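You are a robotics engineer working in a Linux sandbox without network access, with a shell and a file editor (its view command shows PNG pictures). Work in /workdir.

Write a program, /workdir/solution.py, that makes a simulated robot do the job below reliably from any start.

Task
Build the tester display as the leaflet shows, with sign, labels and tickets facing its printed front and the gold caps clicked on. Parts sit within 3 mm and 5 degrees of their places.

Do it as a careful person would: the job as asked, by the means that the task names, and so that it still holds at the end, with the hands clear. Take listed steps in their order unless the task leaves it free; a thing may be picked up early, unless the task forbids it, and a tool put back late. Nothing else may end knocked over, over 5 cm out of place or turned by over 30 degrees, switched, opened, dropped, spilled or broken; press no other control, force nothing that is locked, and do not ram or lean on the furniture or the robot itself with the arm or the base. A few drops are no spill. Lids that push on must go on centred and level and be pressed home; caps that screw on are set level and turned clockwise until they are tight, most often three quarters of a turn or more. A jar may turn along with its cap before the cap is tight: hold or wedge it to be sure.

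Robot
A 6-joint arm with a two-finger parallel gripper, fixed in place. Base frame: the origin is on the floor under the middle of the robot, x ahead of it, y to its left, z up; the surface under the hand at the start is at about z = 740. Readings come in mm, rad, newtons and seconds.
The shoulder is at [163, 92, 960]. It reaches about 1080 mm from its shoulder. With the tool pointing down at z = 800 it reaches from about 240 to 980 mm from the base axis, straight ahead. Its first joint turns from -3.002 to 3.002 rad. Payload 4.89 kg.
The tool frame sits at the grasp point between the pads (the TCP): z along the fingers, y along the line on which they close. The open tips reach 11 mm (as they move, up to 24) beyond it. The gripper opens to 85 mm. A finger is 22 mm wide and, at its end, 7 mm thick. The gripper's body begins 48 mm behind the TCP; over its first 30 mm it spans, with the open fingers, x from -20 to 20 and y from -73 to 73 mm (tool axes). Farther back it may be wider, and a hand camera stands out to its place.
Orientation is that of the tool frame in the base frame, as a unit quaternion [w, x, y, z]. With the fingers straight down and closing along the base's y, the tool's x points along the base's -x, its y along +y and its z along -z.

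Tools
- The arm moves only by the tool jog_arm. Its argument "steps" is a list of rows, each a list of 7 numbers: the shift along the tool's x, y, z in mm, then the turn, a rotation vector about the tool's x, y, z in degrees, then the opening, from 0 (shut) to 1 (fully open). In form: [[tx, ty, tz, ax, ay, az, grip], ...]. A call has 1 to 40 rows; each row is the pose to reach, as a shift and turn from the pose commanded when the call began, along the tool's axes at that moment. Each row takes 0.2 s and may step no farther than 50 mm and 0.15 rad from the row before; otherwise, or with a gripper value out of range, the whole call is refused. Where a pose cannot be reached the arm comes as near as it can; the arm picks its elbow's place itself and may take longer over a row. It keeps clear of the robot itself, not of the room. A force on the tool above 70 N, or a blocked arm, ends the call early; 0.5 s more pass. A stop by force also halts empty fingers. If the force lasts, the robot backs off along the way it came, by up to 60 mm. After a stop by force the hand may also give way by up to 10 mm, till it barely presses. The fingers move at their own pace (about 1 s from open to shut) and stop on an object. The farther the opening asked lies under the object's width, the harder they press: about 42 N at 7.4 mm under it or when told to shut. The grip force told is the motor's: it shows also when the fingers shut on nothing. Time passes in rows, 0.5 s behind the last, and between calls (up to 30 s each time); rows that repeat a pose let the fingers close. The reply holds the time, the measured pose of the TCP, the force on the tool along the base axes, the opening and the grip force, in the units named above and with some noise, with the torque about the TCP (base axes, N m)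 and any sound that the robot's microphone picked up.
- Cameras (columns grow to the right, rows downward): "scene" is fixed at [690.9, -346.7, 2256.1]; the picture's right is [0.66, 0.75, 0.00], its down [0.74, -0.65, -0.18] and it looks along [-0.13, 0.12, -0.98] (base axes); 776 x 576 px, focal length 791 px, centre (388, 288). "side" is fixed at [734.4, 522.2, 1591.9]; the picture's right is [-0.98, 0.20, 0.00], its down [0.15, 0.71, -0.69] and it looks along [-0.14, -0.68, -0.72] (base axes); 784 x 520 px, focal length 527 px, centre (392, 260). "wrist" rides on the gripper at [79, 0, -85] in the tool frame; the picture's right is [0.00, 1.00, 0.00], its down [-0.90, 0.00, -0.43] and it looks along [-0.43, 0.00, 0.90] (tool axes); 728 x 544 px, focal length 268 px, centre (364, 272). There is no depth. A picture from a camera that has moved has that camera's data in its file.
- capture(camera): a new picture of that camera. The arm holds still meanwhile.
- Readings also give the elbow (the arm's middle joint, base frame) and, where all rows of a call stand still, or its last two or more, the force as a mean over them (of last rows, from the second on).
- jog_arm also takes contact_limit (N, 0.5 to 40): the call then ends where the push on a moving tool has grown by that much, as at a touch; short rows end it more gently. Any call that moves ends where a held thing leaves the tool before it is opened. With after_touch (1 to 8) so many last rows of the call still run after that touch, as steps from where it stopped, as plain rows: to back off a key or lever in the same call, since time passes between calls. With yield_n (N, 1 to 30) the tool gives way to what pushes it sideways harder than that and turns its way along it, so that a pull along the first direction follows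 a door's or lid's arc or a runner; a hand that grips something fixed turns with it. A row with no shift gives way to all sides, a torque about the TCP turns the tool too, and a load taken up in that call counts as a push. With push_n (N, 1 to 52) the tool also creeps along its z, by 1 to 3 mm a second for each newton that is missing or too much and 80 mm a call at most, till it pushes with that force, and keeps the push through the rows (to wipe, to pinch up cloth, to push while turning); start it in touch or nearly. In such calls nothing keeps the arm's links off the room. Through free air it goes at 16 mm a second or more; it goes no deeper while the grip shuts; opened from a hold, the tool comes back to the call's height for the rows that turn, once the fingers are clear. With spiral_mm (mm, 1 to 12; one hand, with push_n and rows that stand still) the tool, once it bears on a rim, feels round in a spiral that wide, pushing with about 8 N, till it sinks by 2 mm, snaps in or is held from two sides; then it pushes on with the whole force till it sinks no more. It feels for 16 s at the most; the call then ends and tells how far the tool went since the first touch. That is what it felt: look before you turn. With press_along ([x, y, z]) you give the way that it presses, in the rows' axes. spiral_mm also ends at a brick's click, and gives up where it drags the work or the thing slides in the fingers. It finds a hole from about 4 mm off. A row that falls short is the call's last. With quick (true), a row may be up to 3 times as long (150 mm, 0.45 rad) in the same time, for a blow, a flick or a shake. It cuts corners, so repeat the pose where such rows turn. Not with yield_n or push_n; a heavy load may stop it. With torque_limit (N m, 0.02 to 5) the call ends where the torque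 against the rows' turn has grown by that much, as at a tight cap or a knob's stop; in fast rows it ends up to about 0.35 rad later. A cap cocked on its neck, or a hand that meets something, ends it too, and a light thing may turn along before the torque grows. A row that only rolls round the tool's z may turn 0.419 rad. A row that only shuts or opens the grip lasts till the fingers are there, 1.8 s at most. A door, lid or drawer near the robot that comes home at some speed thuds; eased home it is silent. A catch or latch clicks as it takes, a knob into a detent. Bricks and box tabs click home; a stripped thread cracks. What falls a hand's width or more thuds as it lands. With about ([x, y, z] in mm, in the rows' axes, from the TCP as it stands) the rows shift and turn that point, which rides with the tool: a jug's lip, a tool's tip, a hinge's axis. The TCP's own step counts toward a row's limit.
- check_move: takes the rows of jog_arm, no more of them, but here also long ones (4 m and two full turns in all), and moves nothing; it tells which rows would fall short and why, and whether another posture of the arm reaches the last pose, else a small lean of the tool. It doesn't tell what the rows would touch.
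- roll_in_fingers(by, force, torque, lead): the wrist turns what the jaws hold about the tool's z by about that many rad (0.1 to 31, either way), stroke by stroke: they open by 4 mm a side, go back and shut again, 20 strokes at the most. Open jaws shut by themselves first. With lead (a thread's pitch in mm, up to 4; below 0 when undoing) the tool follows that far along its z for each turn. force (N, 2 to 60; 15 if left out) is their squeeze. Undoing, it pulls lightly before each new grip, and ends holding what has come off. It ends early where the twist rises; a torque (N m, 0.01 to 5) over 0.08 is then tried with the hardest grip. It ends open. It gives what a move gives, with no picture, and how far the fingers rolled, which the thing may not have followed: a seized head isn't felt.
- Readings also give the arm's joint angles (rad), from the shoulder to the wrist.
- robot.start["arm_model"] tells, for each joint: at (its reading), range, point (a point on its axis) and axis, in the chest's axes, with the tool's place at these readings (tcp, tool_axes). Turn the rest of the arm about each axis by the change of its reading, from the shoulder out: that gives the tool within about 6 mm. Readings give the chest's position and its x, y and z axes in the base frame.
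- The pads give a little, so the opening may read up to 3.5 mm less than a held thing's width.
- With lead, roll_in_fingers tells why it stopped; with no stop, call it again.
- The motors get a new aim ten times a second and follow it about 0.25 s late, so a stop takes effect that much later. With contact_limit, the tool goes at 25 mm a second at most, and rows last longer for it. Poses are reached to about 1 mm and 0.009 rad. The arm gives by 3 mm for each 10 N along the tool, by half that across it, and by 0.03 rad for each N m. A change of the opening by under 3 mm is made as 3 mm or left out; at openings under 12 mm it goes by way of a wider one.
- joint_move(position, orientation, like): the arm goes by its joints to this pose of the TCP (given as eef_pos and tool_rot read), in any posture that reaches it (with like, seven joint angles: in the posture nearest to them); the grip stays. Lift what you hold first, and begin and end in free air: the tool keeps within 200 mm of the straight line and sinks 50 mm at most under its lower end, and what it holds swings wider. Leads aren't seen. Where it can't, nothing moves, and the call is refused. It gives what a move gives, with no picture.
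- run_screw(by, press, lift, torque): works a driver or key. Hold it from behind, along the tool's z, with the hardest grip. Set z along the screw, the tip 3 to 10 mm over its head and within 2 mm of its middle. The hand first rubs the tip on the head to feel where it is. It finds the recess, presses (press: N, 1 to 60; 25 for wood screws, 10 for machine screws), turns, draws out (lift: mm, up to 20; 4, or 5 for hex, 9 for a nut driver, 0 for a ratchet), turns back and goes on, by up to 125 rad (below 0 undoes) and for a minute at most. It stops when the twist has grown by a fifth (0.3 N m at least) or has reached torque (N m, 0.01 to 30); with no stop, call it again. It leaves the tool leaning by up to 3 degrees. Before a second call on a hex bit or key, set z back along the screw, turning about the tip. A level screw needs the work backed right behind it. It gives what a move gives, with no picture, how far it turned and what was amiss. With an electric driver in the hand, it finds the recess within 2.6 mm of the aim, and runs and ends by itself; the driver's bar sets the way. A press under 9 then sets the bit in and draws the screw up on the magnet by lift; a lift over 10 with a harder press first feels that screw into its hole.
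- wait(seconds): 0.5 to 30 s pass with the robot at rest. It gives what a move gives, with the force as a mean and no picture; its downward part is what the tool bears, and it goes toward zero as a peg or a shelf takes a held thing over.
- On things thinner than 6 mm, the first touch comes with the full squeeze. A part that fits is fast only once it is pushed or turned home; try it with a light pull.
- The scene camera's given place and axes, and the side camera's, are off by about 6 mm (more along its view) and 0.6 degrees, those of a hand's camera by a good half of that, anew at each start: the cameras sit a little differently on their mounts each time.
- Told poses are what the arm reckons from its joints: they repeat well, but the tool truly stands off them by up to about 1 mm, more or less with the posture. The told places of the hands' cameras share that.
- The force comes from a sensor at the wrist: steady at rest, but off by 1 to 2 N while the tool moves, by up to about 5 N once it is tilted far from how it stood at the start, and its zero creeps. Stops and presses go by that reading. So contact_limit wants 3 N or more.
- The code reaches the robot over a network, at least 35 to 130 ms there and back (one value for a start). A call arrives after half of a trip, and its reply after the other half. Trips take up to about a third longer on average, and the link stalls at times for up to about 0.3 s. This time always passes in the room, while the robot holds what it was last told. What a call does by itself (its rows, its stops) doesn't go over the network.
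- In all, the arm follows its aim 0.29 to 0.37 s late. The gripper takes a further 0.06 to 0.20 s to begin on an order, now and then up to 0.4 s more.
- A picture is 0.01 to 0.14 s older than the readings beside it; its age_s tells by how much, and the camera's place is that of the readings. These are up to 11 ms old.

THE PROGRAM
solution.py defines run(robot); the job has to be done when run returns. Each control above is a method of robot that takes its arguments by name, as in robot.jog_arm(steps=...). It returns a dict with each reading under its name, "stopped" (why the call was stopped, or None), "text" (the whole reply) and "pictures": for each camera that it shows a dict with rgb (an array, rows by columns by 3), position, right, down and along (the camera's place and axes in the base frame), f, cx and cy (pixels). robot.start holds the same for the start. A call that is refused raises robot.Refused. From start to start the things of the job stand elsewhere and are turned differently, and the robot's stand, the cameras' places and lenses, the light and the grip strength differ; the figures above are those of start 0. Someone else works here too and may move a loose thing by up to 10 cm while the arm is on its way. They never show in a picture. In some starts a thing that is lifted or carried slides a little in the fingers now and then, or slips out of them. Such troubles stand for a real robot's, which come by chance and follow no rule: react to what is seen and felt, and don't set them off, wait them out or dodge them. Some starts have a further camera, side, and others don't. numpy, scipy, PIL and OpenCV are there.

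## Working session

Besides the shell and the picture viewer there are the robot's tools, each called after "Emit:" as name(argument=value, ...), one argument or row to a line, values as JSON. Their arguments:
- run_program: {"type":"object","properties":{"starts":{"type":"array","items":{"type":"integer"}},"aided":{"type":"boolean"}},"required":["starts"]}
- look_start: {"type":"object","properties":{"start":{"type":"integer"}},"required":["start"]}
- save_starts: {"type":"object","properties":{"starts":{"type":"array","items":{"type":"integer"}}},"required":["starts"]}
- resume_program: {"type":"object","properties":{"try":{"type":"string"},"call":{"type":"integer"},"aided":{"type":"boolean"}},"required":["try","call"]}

Start 0 reads:
time: 0.0
eef_pos: [505.5, -296.6, 1041.0]
tool_rot: [0.0, 0.0, 1.0, 0.0]
force: [0.0, 0.0, 0.0]
moment: [0.0, 0.0, 0.0]
width: 85.2
grip_force: 0.1
joint angles: [-0.84, 0.093, 0.0, 1.737, 1.829, 1.571, -0.84]
elbow: [91.9, -24.8, 1382.8]
chest position: [-0.1, -0.1, 960.1]
chest axes: [[1.0, 0.0, 0.0], [0.0, 1.0, 0.0], [0.0, 0.0, 1.0]]
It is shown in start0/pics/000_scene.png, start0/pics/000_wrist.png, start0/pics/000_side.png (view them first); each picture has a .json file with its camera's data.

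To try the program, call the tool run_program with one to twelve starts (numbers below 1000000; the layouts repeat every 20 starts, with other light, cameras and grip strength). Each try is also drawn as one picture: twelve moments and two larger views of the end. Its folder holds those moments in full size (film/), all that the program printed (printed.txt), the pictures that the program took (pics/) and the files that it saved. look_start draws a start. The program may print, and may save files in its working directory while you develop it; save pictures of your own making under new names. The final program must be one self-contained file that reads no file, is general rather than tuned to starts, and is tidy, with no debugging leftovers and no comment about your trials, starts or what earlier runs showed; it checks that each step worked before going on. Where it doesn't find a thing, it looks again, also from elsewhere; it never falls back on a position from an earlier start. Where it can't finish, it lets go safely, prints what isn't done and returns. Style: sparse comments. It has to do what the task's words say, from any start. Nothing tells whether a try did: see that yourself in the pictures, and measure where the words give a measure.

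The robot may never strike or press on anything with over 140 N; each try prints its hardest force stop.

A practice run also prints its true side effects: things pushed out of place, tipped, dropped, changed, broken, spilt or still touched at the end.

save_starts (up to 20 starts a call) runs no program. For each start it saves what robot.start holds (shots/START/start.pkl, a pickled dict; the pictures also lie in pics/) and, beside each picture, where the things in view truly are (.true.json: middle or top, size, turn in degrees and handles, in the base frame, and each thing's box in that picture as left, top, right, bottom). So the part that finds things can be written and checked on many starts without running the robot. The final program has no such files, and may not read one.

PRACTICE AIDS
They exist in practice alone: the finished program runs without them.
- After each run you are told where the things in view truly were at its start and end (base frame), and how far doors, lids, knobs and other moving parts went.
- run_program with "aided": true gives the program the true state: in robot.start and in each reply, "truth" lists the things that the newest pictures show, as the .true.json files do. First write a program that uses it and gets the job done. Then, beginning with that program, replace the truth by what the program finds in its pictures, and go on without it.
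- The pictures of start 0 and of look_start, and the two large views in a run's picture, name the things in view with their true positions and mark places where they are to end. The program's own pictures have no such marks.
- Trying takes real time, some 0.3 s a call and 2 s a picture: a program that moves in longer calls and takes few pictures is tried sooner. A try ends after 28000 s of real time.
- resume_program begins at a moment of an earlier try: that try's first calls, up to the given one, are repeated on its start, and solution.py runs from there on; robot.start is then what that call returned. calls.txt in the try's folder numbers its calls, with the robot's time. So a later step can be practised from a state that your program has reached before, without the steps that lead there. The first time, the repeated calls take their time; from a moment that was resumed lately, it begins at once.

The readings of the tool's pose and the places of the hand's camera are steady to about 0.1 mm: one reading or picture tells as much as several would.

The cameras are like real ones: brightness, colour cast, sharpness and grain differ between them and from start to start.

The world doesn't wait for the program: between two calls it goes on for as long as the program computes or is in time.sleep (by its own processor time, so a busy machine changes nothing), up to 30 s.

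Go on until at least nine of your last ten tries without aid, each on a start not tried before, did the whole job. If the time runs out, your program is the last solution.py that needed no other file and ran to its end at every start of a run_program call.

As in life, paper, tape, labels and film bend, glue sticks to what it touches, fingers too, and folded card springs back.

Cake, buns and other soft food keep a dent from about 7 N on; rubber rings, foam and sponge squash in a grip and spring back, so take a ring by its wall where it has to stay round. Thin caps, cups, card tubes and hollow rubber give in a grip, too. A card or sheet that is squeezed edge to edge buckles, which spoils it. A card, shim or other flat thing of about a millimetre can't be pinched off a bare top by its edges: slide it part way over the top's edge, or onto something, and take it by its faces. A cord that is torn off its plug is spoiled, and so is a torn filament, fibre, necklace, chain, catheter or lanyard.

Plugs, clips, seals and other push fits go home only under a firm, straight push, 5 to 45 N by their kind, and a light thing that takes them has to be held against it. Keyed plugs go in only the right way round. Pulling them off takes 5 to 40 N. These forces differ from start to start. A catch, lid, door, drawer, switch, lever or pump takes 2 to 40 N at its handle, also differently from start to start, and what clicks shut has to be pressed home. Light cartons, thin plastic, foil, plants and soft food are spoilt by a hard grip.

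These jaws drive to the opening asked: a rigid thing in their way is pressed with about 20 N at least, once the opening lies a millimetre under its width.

```bash
cd /workdir; ls -laR . | head -50; cat start0/pics/*.json; python3 -c "import cv2, scipy, numpy; print(cv2.__version__, scipy.__version__, numpy.__version__)"; nproc; free -g
```

```text
.:
total 16
drwxr-xr-x  4 agent agent 4096 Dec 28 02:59 .
drwxr-xr-x 22 root  root  4096 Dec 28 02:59 ..
drwxr-xr-x  2 agent agent 4096 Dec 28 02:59 pics
drwxr-xr-x  3 agent agent 4096 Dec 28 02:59 start0

./pics:
total 8
drwxr-xr-x 2 agent agent 4096 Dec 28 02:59 .
drwxr-xr-x 4 agent agent 4096 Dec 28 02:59 ..

./start0:
total 12
drwxr-xr-x 3 agent agent 4096 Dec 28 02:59 .
drwxr-xr-x 4 agent agent 4096 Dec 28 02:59 ..
drwxr-xr-x 2 agent agent 4096 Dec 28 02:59 pics

./start0/pics:
total 1908
drwxr-xr-x 2 agent agent   4096 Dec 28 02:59 .
drwxr-xr-x 3 agent agent   4096 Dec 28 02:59 ..
-rw-r--r-- 1 agent agent    193 Jan  1  1970 000_scene.json
-rw-r--r-- 1 agent agent 669388 Jan  1  1970 000_scene.png
-rw-r--r-- 1 agent agent    195 Jan  1  1970 000_side.json
-rw-r--r-- 1 agent agent 639512 Jan  1  1970 000_side.png
-rw-r--r-- 1 agent agent    190 Jan  1  1970 000_wrist.json
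-rw-r--r-- 1 agent agent 615555 Jan  1  1970 000_wrist.png
{"position": [690.9, -346.7, 2256.1], "right": [0.6642, 0.7476, 0.0], "down": [0.7356, -0.6536, -0.178], "along": [-0.133, 0.1182, -0.984], "f": 791.3, "cx": 388.0, "cy": 288.0, "age_s": 0.038}{"position": [734.4, 522.2, 1591.9], "right": [-0.9788, 0.2047, 0.0], "down": [0.1478, 0.7066, -0.692], "along": [-0.1417, -0.6774, -0.7219], "f": 527.3, "cx": 392.0, "cy": 260.0, "age_s": 0.051}{"position": [427.1, -297.0, 1126.5], "right": [0.0008, 1.0, 0.0], "down": [0.9033, -0.0007, 0.429], "along": [0.429, -0.0004, -0.9033], "f": 267.6, "cx": 364.0, "cy": 272.0, "age_s": 0.051}4.12.0 1.16.1 2.3.5
2
               total        used        free      shared  buff/cache   available
Mem:               3           0           3           0           0           3
Swap:              0           0           0
```

View /workdir/start0/pics/000_scene.png

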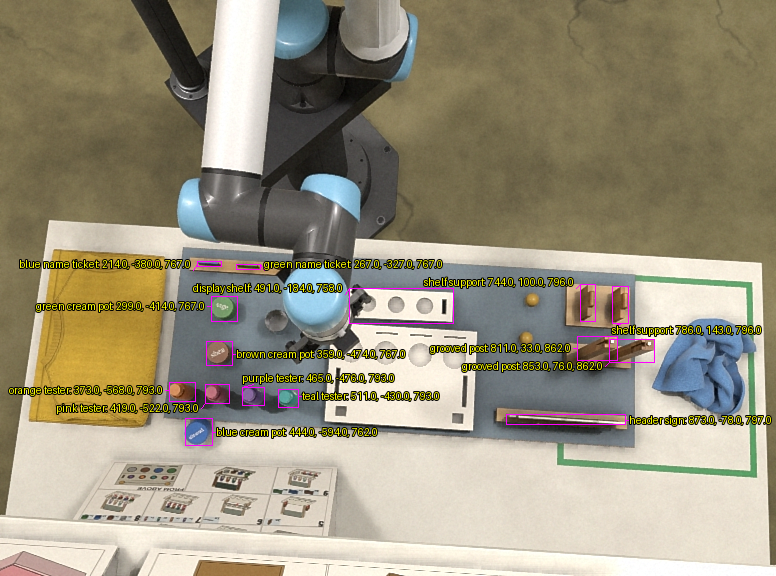

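View /workdir/start0/pics/000_wrist.png

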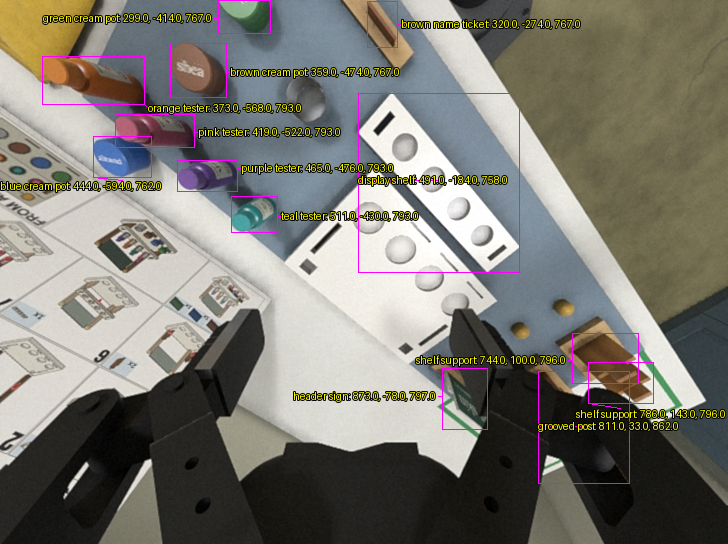

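View /workdir/start0/pics/000_side.png

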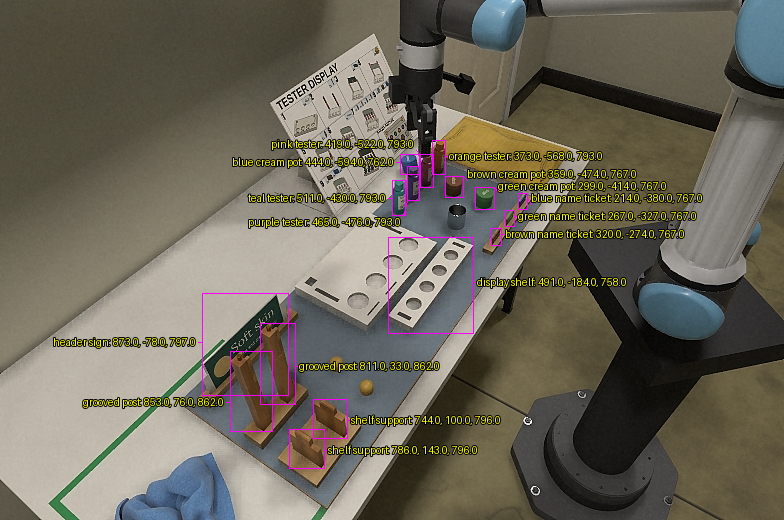

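Emit:
save_starts(
  starts=[0,1,2,3,4,5,6,7,8,9,10,11,12,13,14,15,16,17,18,19],
)

```text
shots/0: start.pkl, pics/000_scene.true.json, pics/000_wrist.true.json, pics/000_side.true.json
shots/1: start.pkl, pics/000_scene.true.json, pics/000_wrist.true.json, pics/000_side.true.json
shots/2: start.pkl, pics/000_scene.true.json, pics/000_wrist.true.json, pics/000_side.true.json
shots/3: start.pkl, pics/000_scene.true.json, pics/000_wrist.true.json, pics/000_side.true.json
shots/4: start.pkl, pics/000_scene.true.json, pics/000_wrist.true.json, pics/000_side.true.json
shots/5: start.pkl, pics/000_scene.true.json, pics/000_wrist.true.json, pics/000_side.true.json
shots/6: start.pkl, pics/000_scene.true.json, pics/000_wrist.true.json, pics/000_side.true.json
shots/7: start.pkl, pics/000_scene.true.json, pics/000_wrist.true.json, pics/000_side.true.json
shots/8: start.pkl, pics/000_scene.true.json, pics/000_wrist.true.json, pics/000_side.true.json
shots/9: start.pkl, pics/000_scene.true.json, pics/000_wrist.true.json, pics/000_side.true.json
shots/10: start.pkl, pics/000_scene.true.json, pics/000_wrist.true.json, pics/000_side.true.json
shots/11: start.pkl, pics/000_scene.true.json, pics/000_wrist.true.json, pics/000_side.true.json
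shots/12: start.pkl, pics/000_scene.true.json, pics/000_wrist.true.json, pics/000_side.true.json
shots/13: start.pkl, pics/000_scene.true.json, pics/000_wrist.true.json, pics/000_side.true.json
shots/14: start.pkl, pics/000_scene.true.json, pics/000_wrist.true.json, pics/000_side.true.json
shots/15: start.pkl, pics/000_scene.true.json, pics/000_wrist.true.json, pics/000_side.true.json
shots/16: start.pkl, pics/000_scene.true.json, pics/000_wrist.true.json, pics/000_side.true.json
shots/17: start.pkl, pics/000_scene.true.json, pics/000_wrist.true.json, pics/000_side.true.json
shots/18: start.pkl, pics/000_scene.true.json, pics/000_wrist.true.json, pics/000_side.true.json
shots/19: start.pkl, pics/000_scene.true.json, pics/000_wrist.true.json, pics/000_side.true.json
```

```bash
cd /workdir; ls -R shots | head -40; cat shots/0/pics/*scene.true.json
```

```text
shots:
0
1
10
11
12
13
14
15
16
17
18
19
2
3
4
5
6
7
8
9

shots/0:
pics
start.pkl

shots/0/pics:
000_scene.json
000_scene.png
000_scene.true.json
000_side.json
000_side.png
000_side.true.json
000_wrist.json
000_wrist.png
000_wrist.true.json

shots/1:
pics
start.pkl
{"time_s": 0.0, "things": [{"name": "shelf support", "centre": [786.0, 143.0, 796.0], "size": [8.0, 58.0, 86.0], "yaw": -135.0, "tilt": 0, "foot_top_z": [753.0, 839.0], "box": [612, 286, 628, 323]}, {"name": "grooved post", "centre": [853.0, 76.0, 862.0], "size": [20.0, 18.0, 219.0], "yaw": -135.0, "tilt": 0, "foot_top_z": [753.0, 972.0], "box": [609, 339, 654, 362]}, {"name": "shelf support", "centre": [744.0, 100.0, 796.0], "size": [8.0, 58.0, 86.0], "yaw": -135.0, "tilt": 0, "foot_top_z": [753.0, 839.0], "box": [580, 284, 595, 321]}, {"name": "grooved post", "centre": [811.0, 33.0, 862.0], "size": [20.0, 18.0, 219.0], "yaw": -135.0, "tilt": 0, "foot_top_z":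 [753.0, 972.0], "box": [577, 336, 617, 360]}, {"name": "display shelf", "centre": [491.0, -184.0, 758.0], "size": [268.0, 56.0, 18.0], "yaw": -134.0, "tilt": 0, "foot_top_z": [749.0, 767.0], "box": [349, 288, 453, 323]}, {"name": "header sign", "centre": [873.0, -78.0, 797.0], "size": [206.0, 3.0, 88.0], "yaw": -135.0, "tilt": 3, "foot_top_z": [753.0, 841.0], "box": [506, 414, 625, 424]}, {"name": "pink tester", "centre": [419.0, -522.0, 793.0], "size": [30.0, 30.0, 88.0], "yaw": -127.0, "tilt": 0, "foot_top_z": [749.0, 837.0], "box": [205, 384, 229, 403]}, {"name": "teal tester", "centre": [511.0, -430.0, 793.0], "size": [30.0, 30.0, 88.0], "yaw": -147.0, "tilt": 0, "foot_top_z": [749.0, 837.0], "box": [278, 389, 298, 407]}, {"name": "orange tester", "centre": [373.0, -568.0, 793.0], "size": [30.0, 30.0, 88.0], "yaw": -120.0, "tilt": 0, "foot_top_z": [749.0, 837.0], "box": [169, 382, 195, 401]}, {"name": "purple tester", "centre": [465.0, -476.0, 793.0], "size": [30.0, 30.0, 88.0], "yaw": -141.0, "tilt": 0, "foot_top_z": [749.0, 837.0], "box": [242, 387, 264, 405]}, {"name": "green cream pot", "centre": [299.0, -414.0, 767.0], "size": [43.0, 43.0, 36.0], "yaw": 32.0, "tilt": 0, "foot_top_z": [749.0, 785.0], "box": [211, 296, 237, 321]}, {"name": "green name ticket", "centre": [267.0, -327.0, 767.0], "size": [40.0, 3.0, 28.0], "yaw": -135.0, "tilt": 0, "foot_top_z": [753.0, 781.0], "box": [236, 264, 260, 269]}, {"name": "blue cream pot", "centre": [444.0, -594.0, 762.0], "size": [43.0, 43.0, 36.0], "yaw": 81.0, "tilt": 15, "foot_top_z": [737.0, 788.0], "box": [185, 418, 212, 445]}, {"name": "blue name ticket", "centre": [214.0, -380.0, 767.0], "size": [40.0, 3.0, 28.0], "yaw": -135.0, "tilt": 0, "foot_top_z": [753.0, 781.0], "box": [197, 261, 221, 266]}, {"name": "brown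 cream pot", "centre": [359.0, -474.0, 767.0], "size": [43.0, 43.0, 36.0], "yaw": 76.0, "tilt": 0, "foot_top_z": [749.0, 785.0], "box": [206, 341, 232, 365]}, {"name": "brown name ticket", "centre": [320.0, -274.0, 767.0], "size": [40.0, 3.0, 28.0], "yaw": -135.0, "tilt": 0, "foot_top_z": [753.0, 781.0]}]}
```

```bash
cd /workdir; python3 -c "
import pickle,json
d=pickle.load(open('shots/0/start.pkl','rb'))
for k,v in d.items():
    if k=='pictures':
        for c,p in v.items(): print(c,{a:(b.shape if a=='rgb' else b) for a,b in p.items()})
    else: print(k,v)
import glob
for s in range(20):
    d=pickle.load(open(f'shots/{s}/start.pkl','rb'))
    print(s,d['eef_pos'],d['tool_rot'],d['arm_model']['joints'][0] if 'joints' in d['arm_model'] else '', {c:(p['rgb'].shape,p['f'],p['position']) for c,p in d['pictures'].items()})
"
python3 -c "
from PIL import Image
for k in range(5):
    im=Image.new('RGB',(1600,1200))
    for i in range(4):
        a=Image.open(f'/workdir/shots/{k*4+i}/pics/000_scene.png'); im.paste(a,((i%2)*800,(i//2)*600))
    im.save(f'/workdir/m_scene{k}.png')
"
```

```text
stopped None
text time: 0.0
eef_pos: [505.5, -296.6, 1041.0]
tool_rot: [0.0, 0.0, 1.0, 0.0]
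force: [0.0, 0.0, 0.0]
moment: [0.0, 0.0, 0.0]
width: 85.2
grip_force: 0.1
joint angles: [-0.84, 0.093, 0.0, 1.737, 1.829, 1.571, -0.84]
elbow: [91.9, -24.8, 1382.8]
chest position: [-0.1, -0.1, 960.1]
chest axes: [[1.0, 0.0, 0.0], [0.0, 1.0, 0.0], [0.0, 0.0, 1.0]]
time 0.0
eef_pos [505.5, -296.6, 1041.0]
tool_rot [0.0, 0.0, 1.0, 0.0]
force [0.0, 0.0, 0.0]
moment [0.0, 0.0, 0.0]
width 85.2
grip_force 0.1
joint angles [-0.84, 0.093, 0.0, 1.737, 1.829, 1.571, -0.84]
elbow [91.9, -24.8, 1382.8]
chest position [-0.1, -0.1, 960.1]
chest axes [[1.0, 0.0, 0.0], [0.0, 1.0, 0.0], [0.0, 0.0, 1.0]]
scene {'position': array([ 690.9, -346.7, 2256.1]), 'right': array([0.6642, 0.7476, 0.    ]), 'down': array([ 0.7356, -0.6536, -0.178 ]), 'along': array([-0.133 ,  0.1182, -0.984 ]), 'f': 791.3, 'cx': 388.0, 'cy': 288.0, 'age_s': 0.038, 'rgb': (576, 776, 3)}
wrist {'position': array([ 427.1, -297. , 1126.5]), 'right': array([8.e-04, 1.e+00, 0.e+00]), 'down': array([ 9.033e-01, -7.000e-04,  4.290e-01]), 'along': array([ 4.290e-01, -4.000e-04, -9.033e-01]), 'f': 267.6, 'cx': 364.0, 'cy': 272.0, 'age_s': 0.051, 'rgb': (544, 728, 3)}
side {'position': array([ 734.4,  522.2, 1591.9]), 'right': array([-0.9788,  0.2047,  0.    ]), 'down': array([ 0.1478,  0.7066, -0.692 ]), 'along': array([-0.1417, -0.6774, -0.7219]), 'f': 527.3, 'cx': 392.0, 'cy': 260.0, 'age_s': 0.051, 'rgb': (520, 784, 3)}
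arm_model {'at': [-0.83985, 0.09303, 0.0, 1.7359, 1.82858, 1.57149, -0.83933], 'range': [[-2.96706, 2.96706], [-1.65806, 1.95477], [0.0, 0.0], [0.03491, 2.86234], [-1.15192, 4.76475], [-2.96706, 2.96706], [-3.05433, 3.05433]], 'point': [[60.0, 0.0, 0.0], [162.8, 92.1, 0.0], [162.8, 92.1, 0.0], [91.6, -24.7, 423.2], [344.6, -306.9, 323.1], [439.1, -222.1, 323.1], [505.8, -296.6, 223.0]], 'axis': [[0.0, 0.0, 1.0], [0.7446, 0.6675, 0.0], [0.0, 0.0, 0.0], [0.7446, 0.6675, 0.0], [-0.7446, -0.6675, 0.0], [-0.6675, 0.7446, 0.0004], [-0.0008, -0.0002, -1.0]], 'slides': [False, False, False, False, False, False, False], 'tcp': [505.7, -296.7, 81.0], 'tool_axes': [[-1.0, 0.0006, 0.0008], [0.0006, 1.0, -0.0002], [-0.0008, -0.0002, -1.0]]}
0 [505.5, -296.6, 1041.0] [0.0, 0.0, 1.0, 0.0]  {'scene': ((576, 776, 3), 791.3, array([ 690.9, -346.7, 2256.1])), 'wrist': ((544, 728, 3), 267.6, array([ 427.1, -297. , 1126.5])), 'side': ((520, 784, 3), 527.3, array([ 734.4,  522.2, 1591.9]))}
1 [337.4, -535.6, 1030.7] [0.0, -0.001, 1.0, 0.0]  {'scene': ((576, 776, 3), 638.1, array([ 327.7,   55.9, 1827.9])), 'wrist': ((544, 728, 3), 267.6, array([ 260.9, -536.2, 1117.1])), 'side': ((520, 784, 3), 615.4, array([ 731.9,  606.8, 1417.3]))}
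2 [549.5, -337.5, 1056.9] [0.0, 0.0, 1.0, 0.001]  {'scene': ((576, 776, 3), 791.3, array([  26.2, -164. , 2132.9])), 'wrist': ((544, 728, 3), 267.6, array([ 473.5, -337.4, 1143.3])), 'side': ((520, 784, 3), 672.4, array([-204.8, -365.5, 1529.2]))}
3 [591.3, -243.1, 1033.6] [0.0, 0.0, 1.0, -0.001]  {'scene': ((576, 776, 3), 569.2, array([ 162.4, -153.5, 1858. ])), 'wrist': ((544, 728, 3), 267.6, array([ 514.2, -243.1, 1119.7])), 'side': ((520, 784, 3), 714.3, array([ 636. ,  884. , 1626.1]))}
4 [156.6, -589.2, 1091.1] [0.0, 0.0, 1.0, 0.0]  {'scene': ((576, 776, 3), 583.2, array([ 349.3, -276.4, 1889.8])), 'wrist': ((544, 728, 3), 267.6, array([  79.7, -588.5, 1177.4])), 'side': ((520, 784, 3), 694.8, array([ 732.4,  529.8, 1908.8]))}
5 [585.7, -46.9, 1052.1] [0.0, 0.0, 1.0, 0.0]  {'scene': ((576, 776, 3), 658.2, array([ 215.4, -336.5, 1833.4])), 'wrist': ((544, 728, 3), 267.6, array([ 509.1,  -47.6, 1138.7])), 'side': ((520, 784, 3), 531.4, array([ 941.5,  319.4, 1546.9]))}
6 [558.4, 47.1, 1012.1] [0.0, 0.0, 1.0, 0.0]  {'scene': ((576, 776, 3), 483.3, array([ 637.4,  139. , 1807.9])), 'wrist': ((544, 728, 3), 267.6, array([ 482.2,   46.6, 1098.2])), 'side': ((520, 784, 3), 525.0, array([ 122.2, -440.3, 1632. ]))}
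7 [425.6, -181.0, 999.4] [0.0, 0.001, 1.0, -0.001]  {'scene': ((576, 776, 3), 599.9, array([ 222. , -279.3, 1902.7])), 'wrist': ((544, 728, 3), 267.6, array([ 349.5, -180.9, 1085.6])), 'side': ((520, 784, 3), 549.7, array([ 664.2,  538.5, 1600.7]))}
8 [455.1, -188.1, 1069.7] [0.0, 0.0, 1.0, 0.0]  {'scene': ((576, 776, 3), 564.8, array([ 468.3, -129.9, 1864.2])), 'wrist': ((544, 728, 3), 267.6, array([ 378.1, -187.4, 1156.1])), 'side': ((520, 784, 3), 467.9, array([ 917.6,  419.8, 1628.1]))}
9 [558.8, 115.4, 1025.9] [0.0, 0.001, 1.0, 0.0]  {'scene': ((576, 776, 3), 688.6, array([ 574.8,  -22.8, 1910.3])), 'wrist': ((544, 728, 3), 267.6, array([ 482.1,  115.9, 1112.3])), 'side': ((520, 784, 3), 617.3, array([ -71.1, -517.5, 1509.1]))}
10 [401.0, -273.3, 1048.8] [0.0, -0.001, 1.0, 0.0]  {'scene': ((576, 776, 3), 579.6, array([ 223.1, -212.9, 1837.4])), 'wrist': ((544, 728, 3), 267.6, array([ 324. , -273.7, 1135.3])), 'side': ((520, 784, 3), 603.0, array([ 913.3,  553.3, 1420.1]))}
11 [559.0, -43.2, 1085.5] [0.0, 0.0, 1.0, 0.0]  {'scene': ((576, 776, 3), 688.1, array([ 435.8,  105.9, 2225.8])), 'wrist': ((544, 728, 3), 267.6, array([ 481.7,  -43.2, 1171.6])), 'side': ((520, 784, 3), 611.2, array([-132.7, -601.2, 1597.9]))}
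12 [363.1, -456.5, 1037.1] [0.0, 0.0, 1.0, -0.001]  {'scene': ((576, 776, 3), 454.8, array([ 729.2,   32.9, 1844.8])), 'wrist': ((544, 728, 3), 267.6, array([ 286.1, -455.7, 1123.4])), 'side': ((520, 784, 3), 714.3, array([1072.8,  661.6, 1683. ]))}
13 [451.8, -381.1, 1018.0] [0.0, 0.0, 1.0, 0.0]  {'scene': ((576, 776, 3), 652.5, array([ 609. , -506.3, 2210.7])), 'wrist': ((544, 728, 3), 267.6, array([ 375.1, -381.5, 1104.3])), 'side': ((520, 784, 3), 714.3, array([ 949.4,  635. , 1803.6]))}
14 [234.5, -474.1, 1101.2] [0.0, 0.0, 1.0, -0.001]  {'scene': ((576, 776, 3), 658.1, array([ 433.8,  135.2, 1854.4])), 'wrist': ((544, 728, 3), 267.6, array([ 157.1, -474.4, 1186.9])), 'side': ((520, 784, 3), 714.3, array([ 784.9,  901.4, 1665.4]))}
15 [308.2, -495.5, 1016.8] [0.0, 0.0, 1.0, 0.0]  {'scene': ((576, 776, 3), 669.2, array([ 397.3,  -41.3, 1898.1])), 'wrist': ((544, 728, 3), 267.6, array([ 231.3, -494.8, 1102.9])), 'side': ((520, 784, 3), 613.1, array([ 678.3,  573.3, 1465.3]))}
16 [558.6, -46.8, 1082.9] [0.0, 0.0, 1.0, 0.0]  {'scene': ((576, 776, 3), 791.3, array([ 156.9,  100.5, 2213. ])), 'wrist': ((544, 728, 3), 267.6, array([ 481.3,  -46.3, 1169.1])), 'side': ((520, 784, 3), 694.8, array([-125.6, -423.5, 1648.3]))}
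17 [255.7, -371.7, 1087.6] [0.0, 0.0, 1.0, 0.0]  {'scene': ((576, 776, 3), 791.3, array([ 372.4,  140. , 2194.2])), 'wrist': ((544, 728, 3), 267.6, array([ 178.7, -372.3, 1173.7])), 'side': ((520, 784, 3), 487.5, array([ 776.3,  494.8, 1587.9]))}
18 [204.8, -388.3, 1091.5] [0.0, 0.0, 1.0, 0.0]  {'scene': ((576, 776, 3), 563.2, array([ 326.7, -434. , 1833.2])), 'wrist': ((544, 728, 3), 267.6, array([ 127.9, -387.4, 1177.8])), 'side': ((520, 784, 3), 714.3, array([ 557.2,  499. , 1919.6]))}
19 [323.3, -425.4, 1027.9] [0.0, 0.0, 1.0, 0.0]  {'scene': ((576, 776, 3), 786.2, array([ 408.7,  275.8, 2167. ])), 'wrist': ((544, 728, 3), 267.6, array([ 246. , -425.2, 1114.3])), 'side': ((520, 784, 3), 595.0, array([ 947.4,  609.1, 1405. ]))}
```

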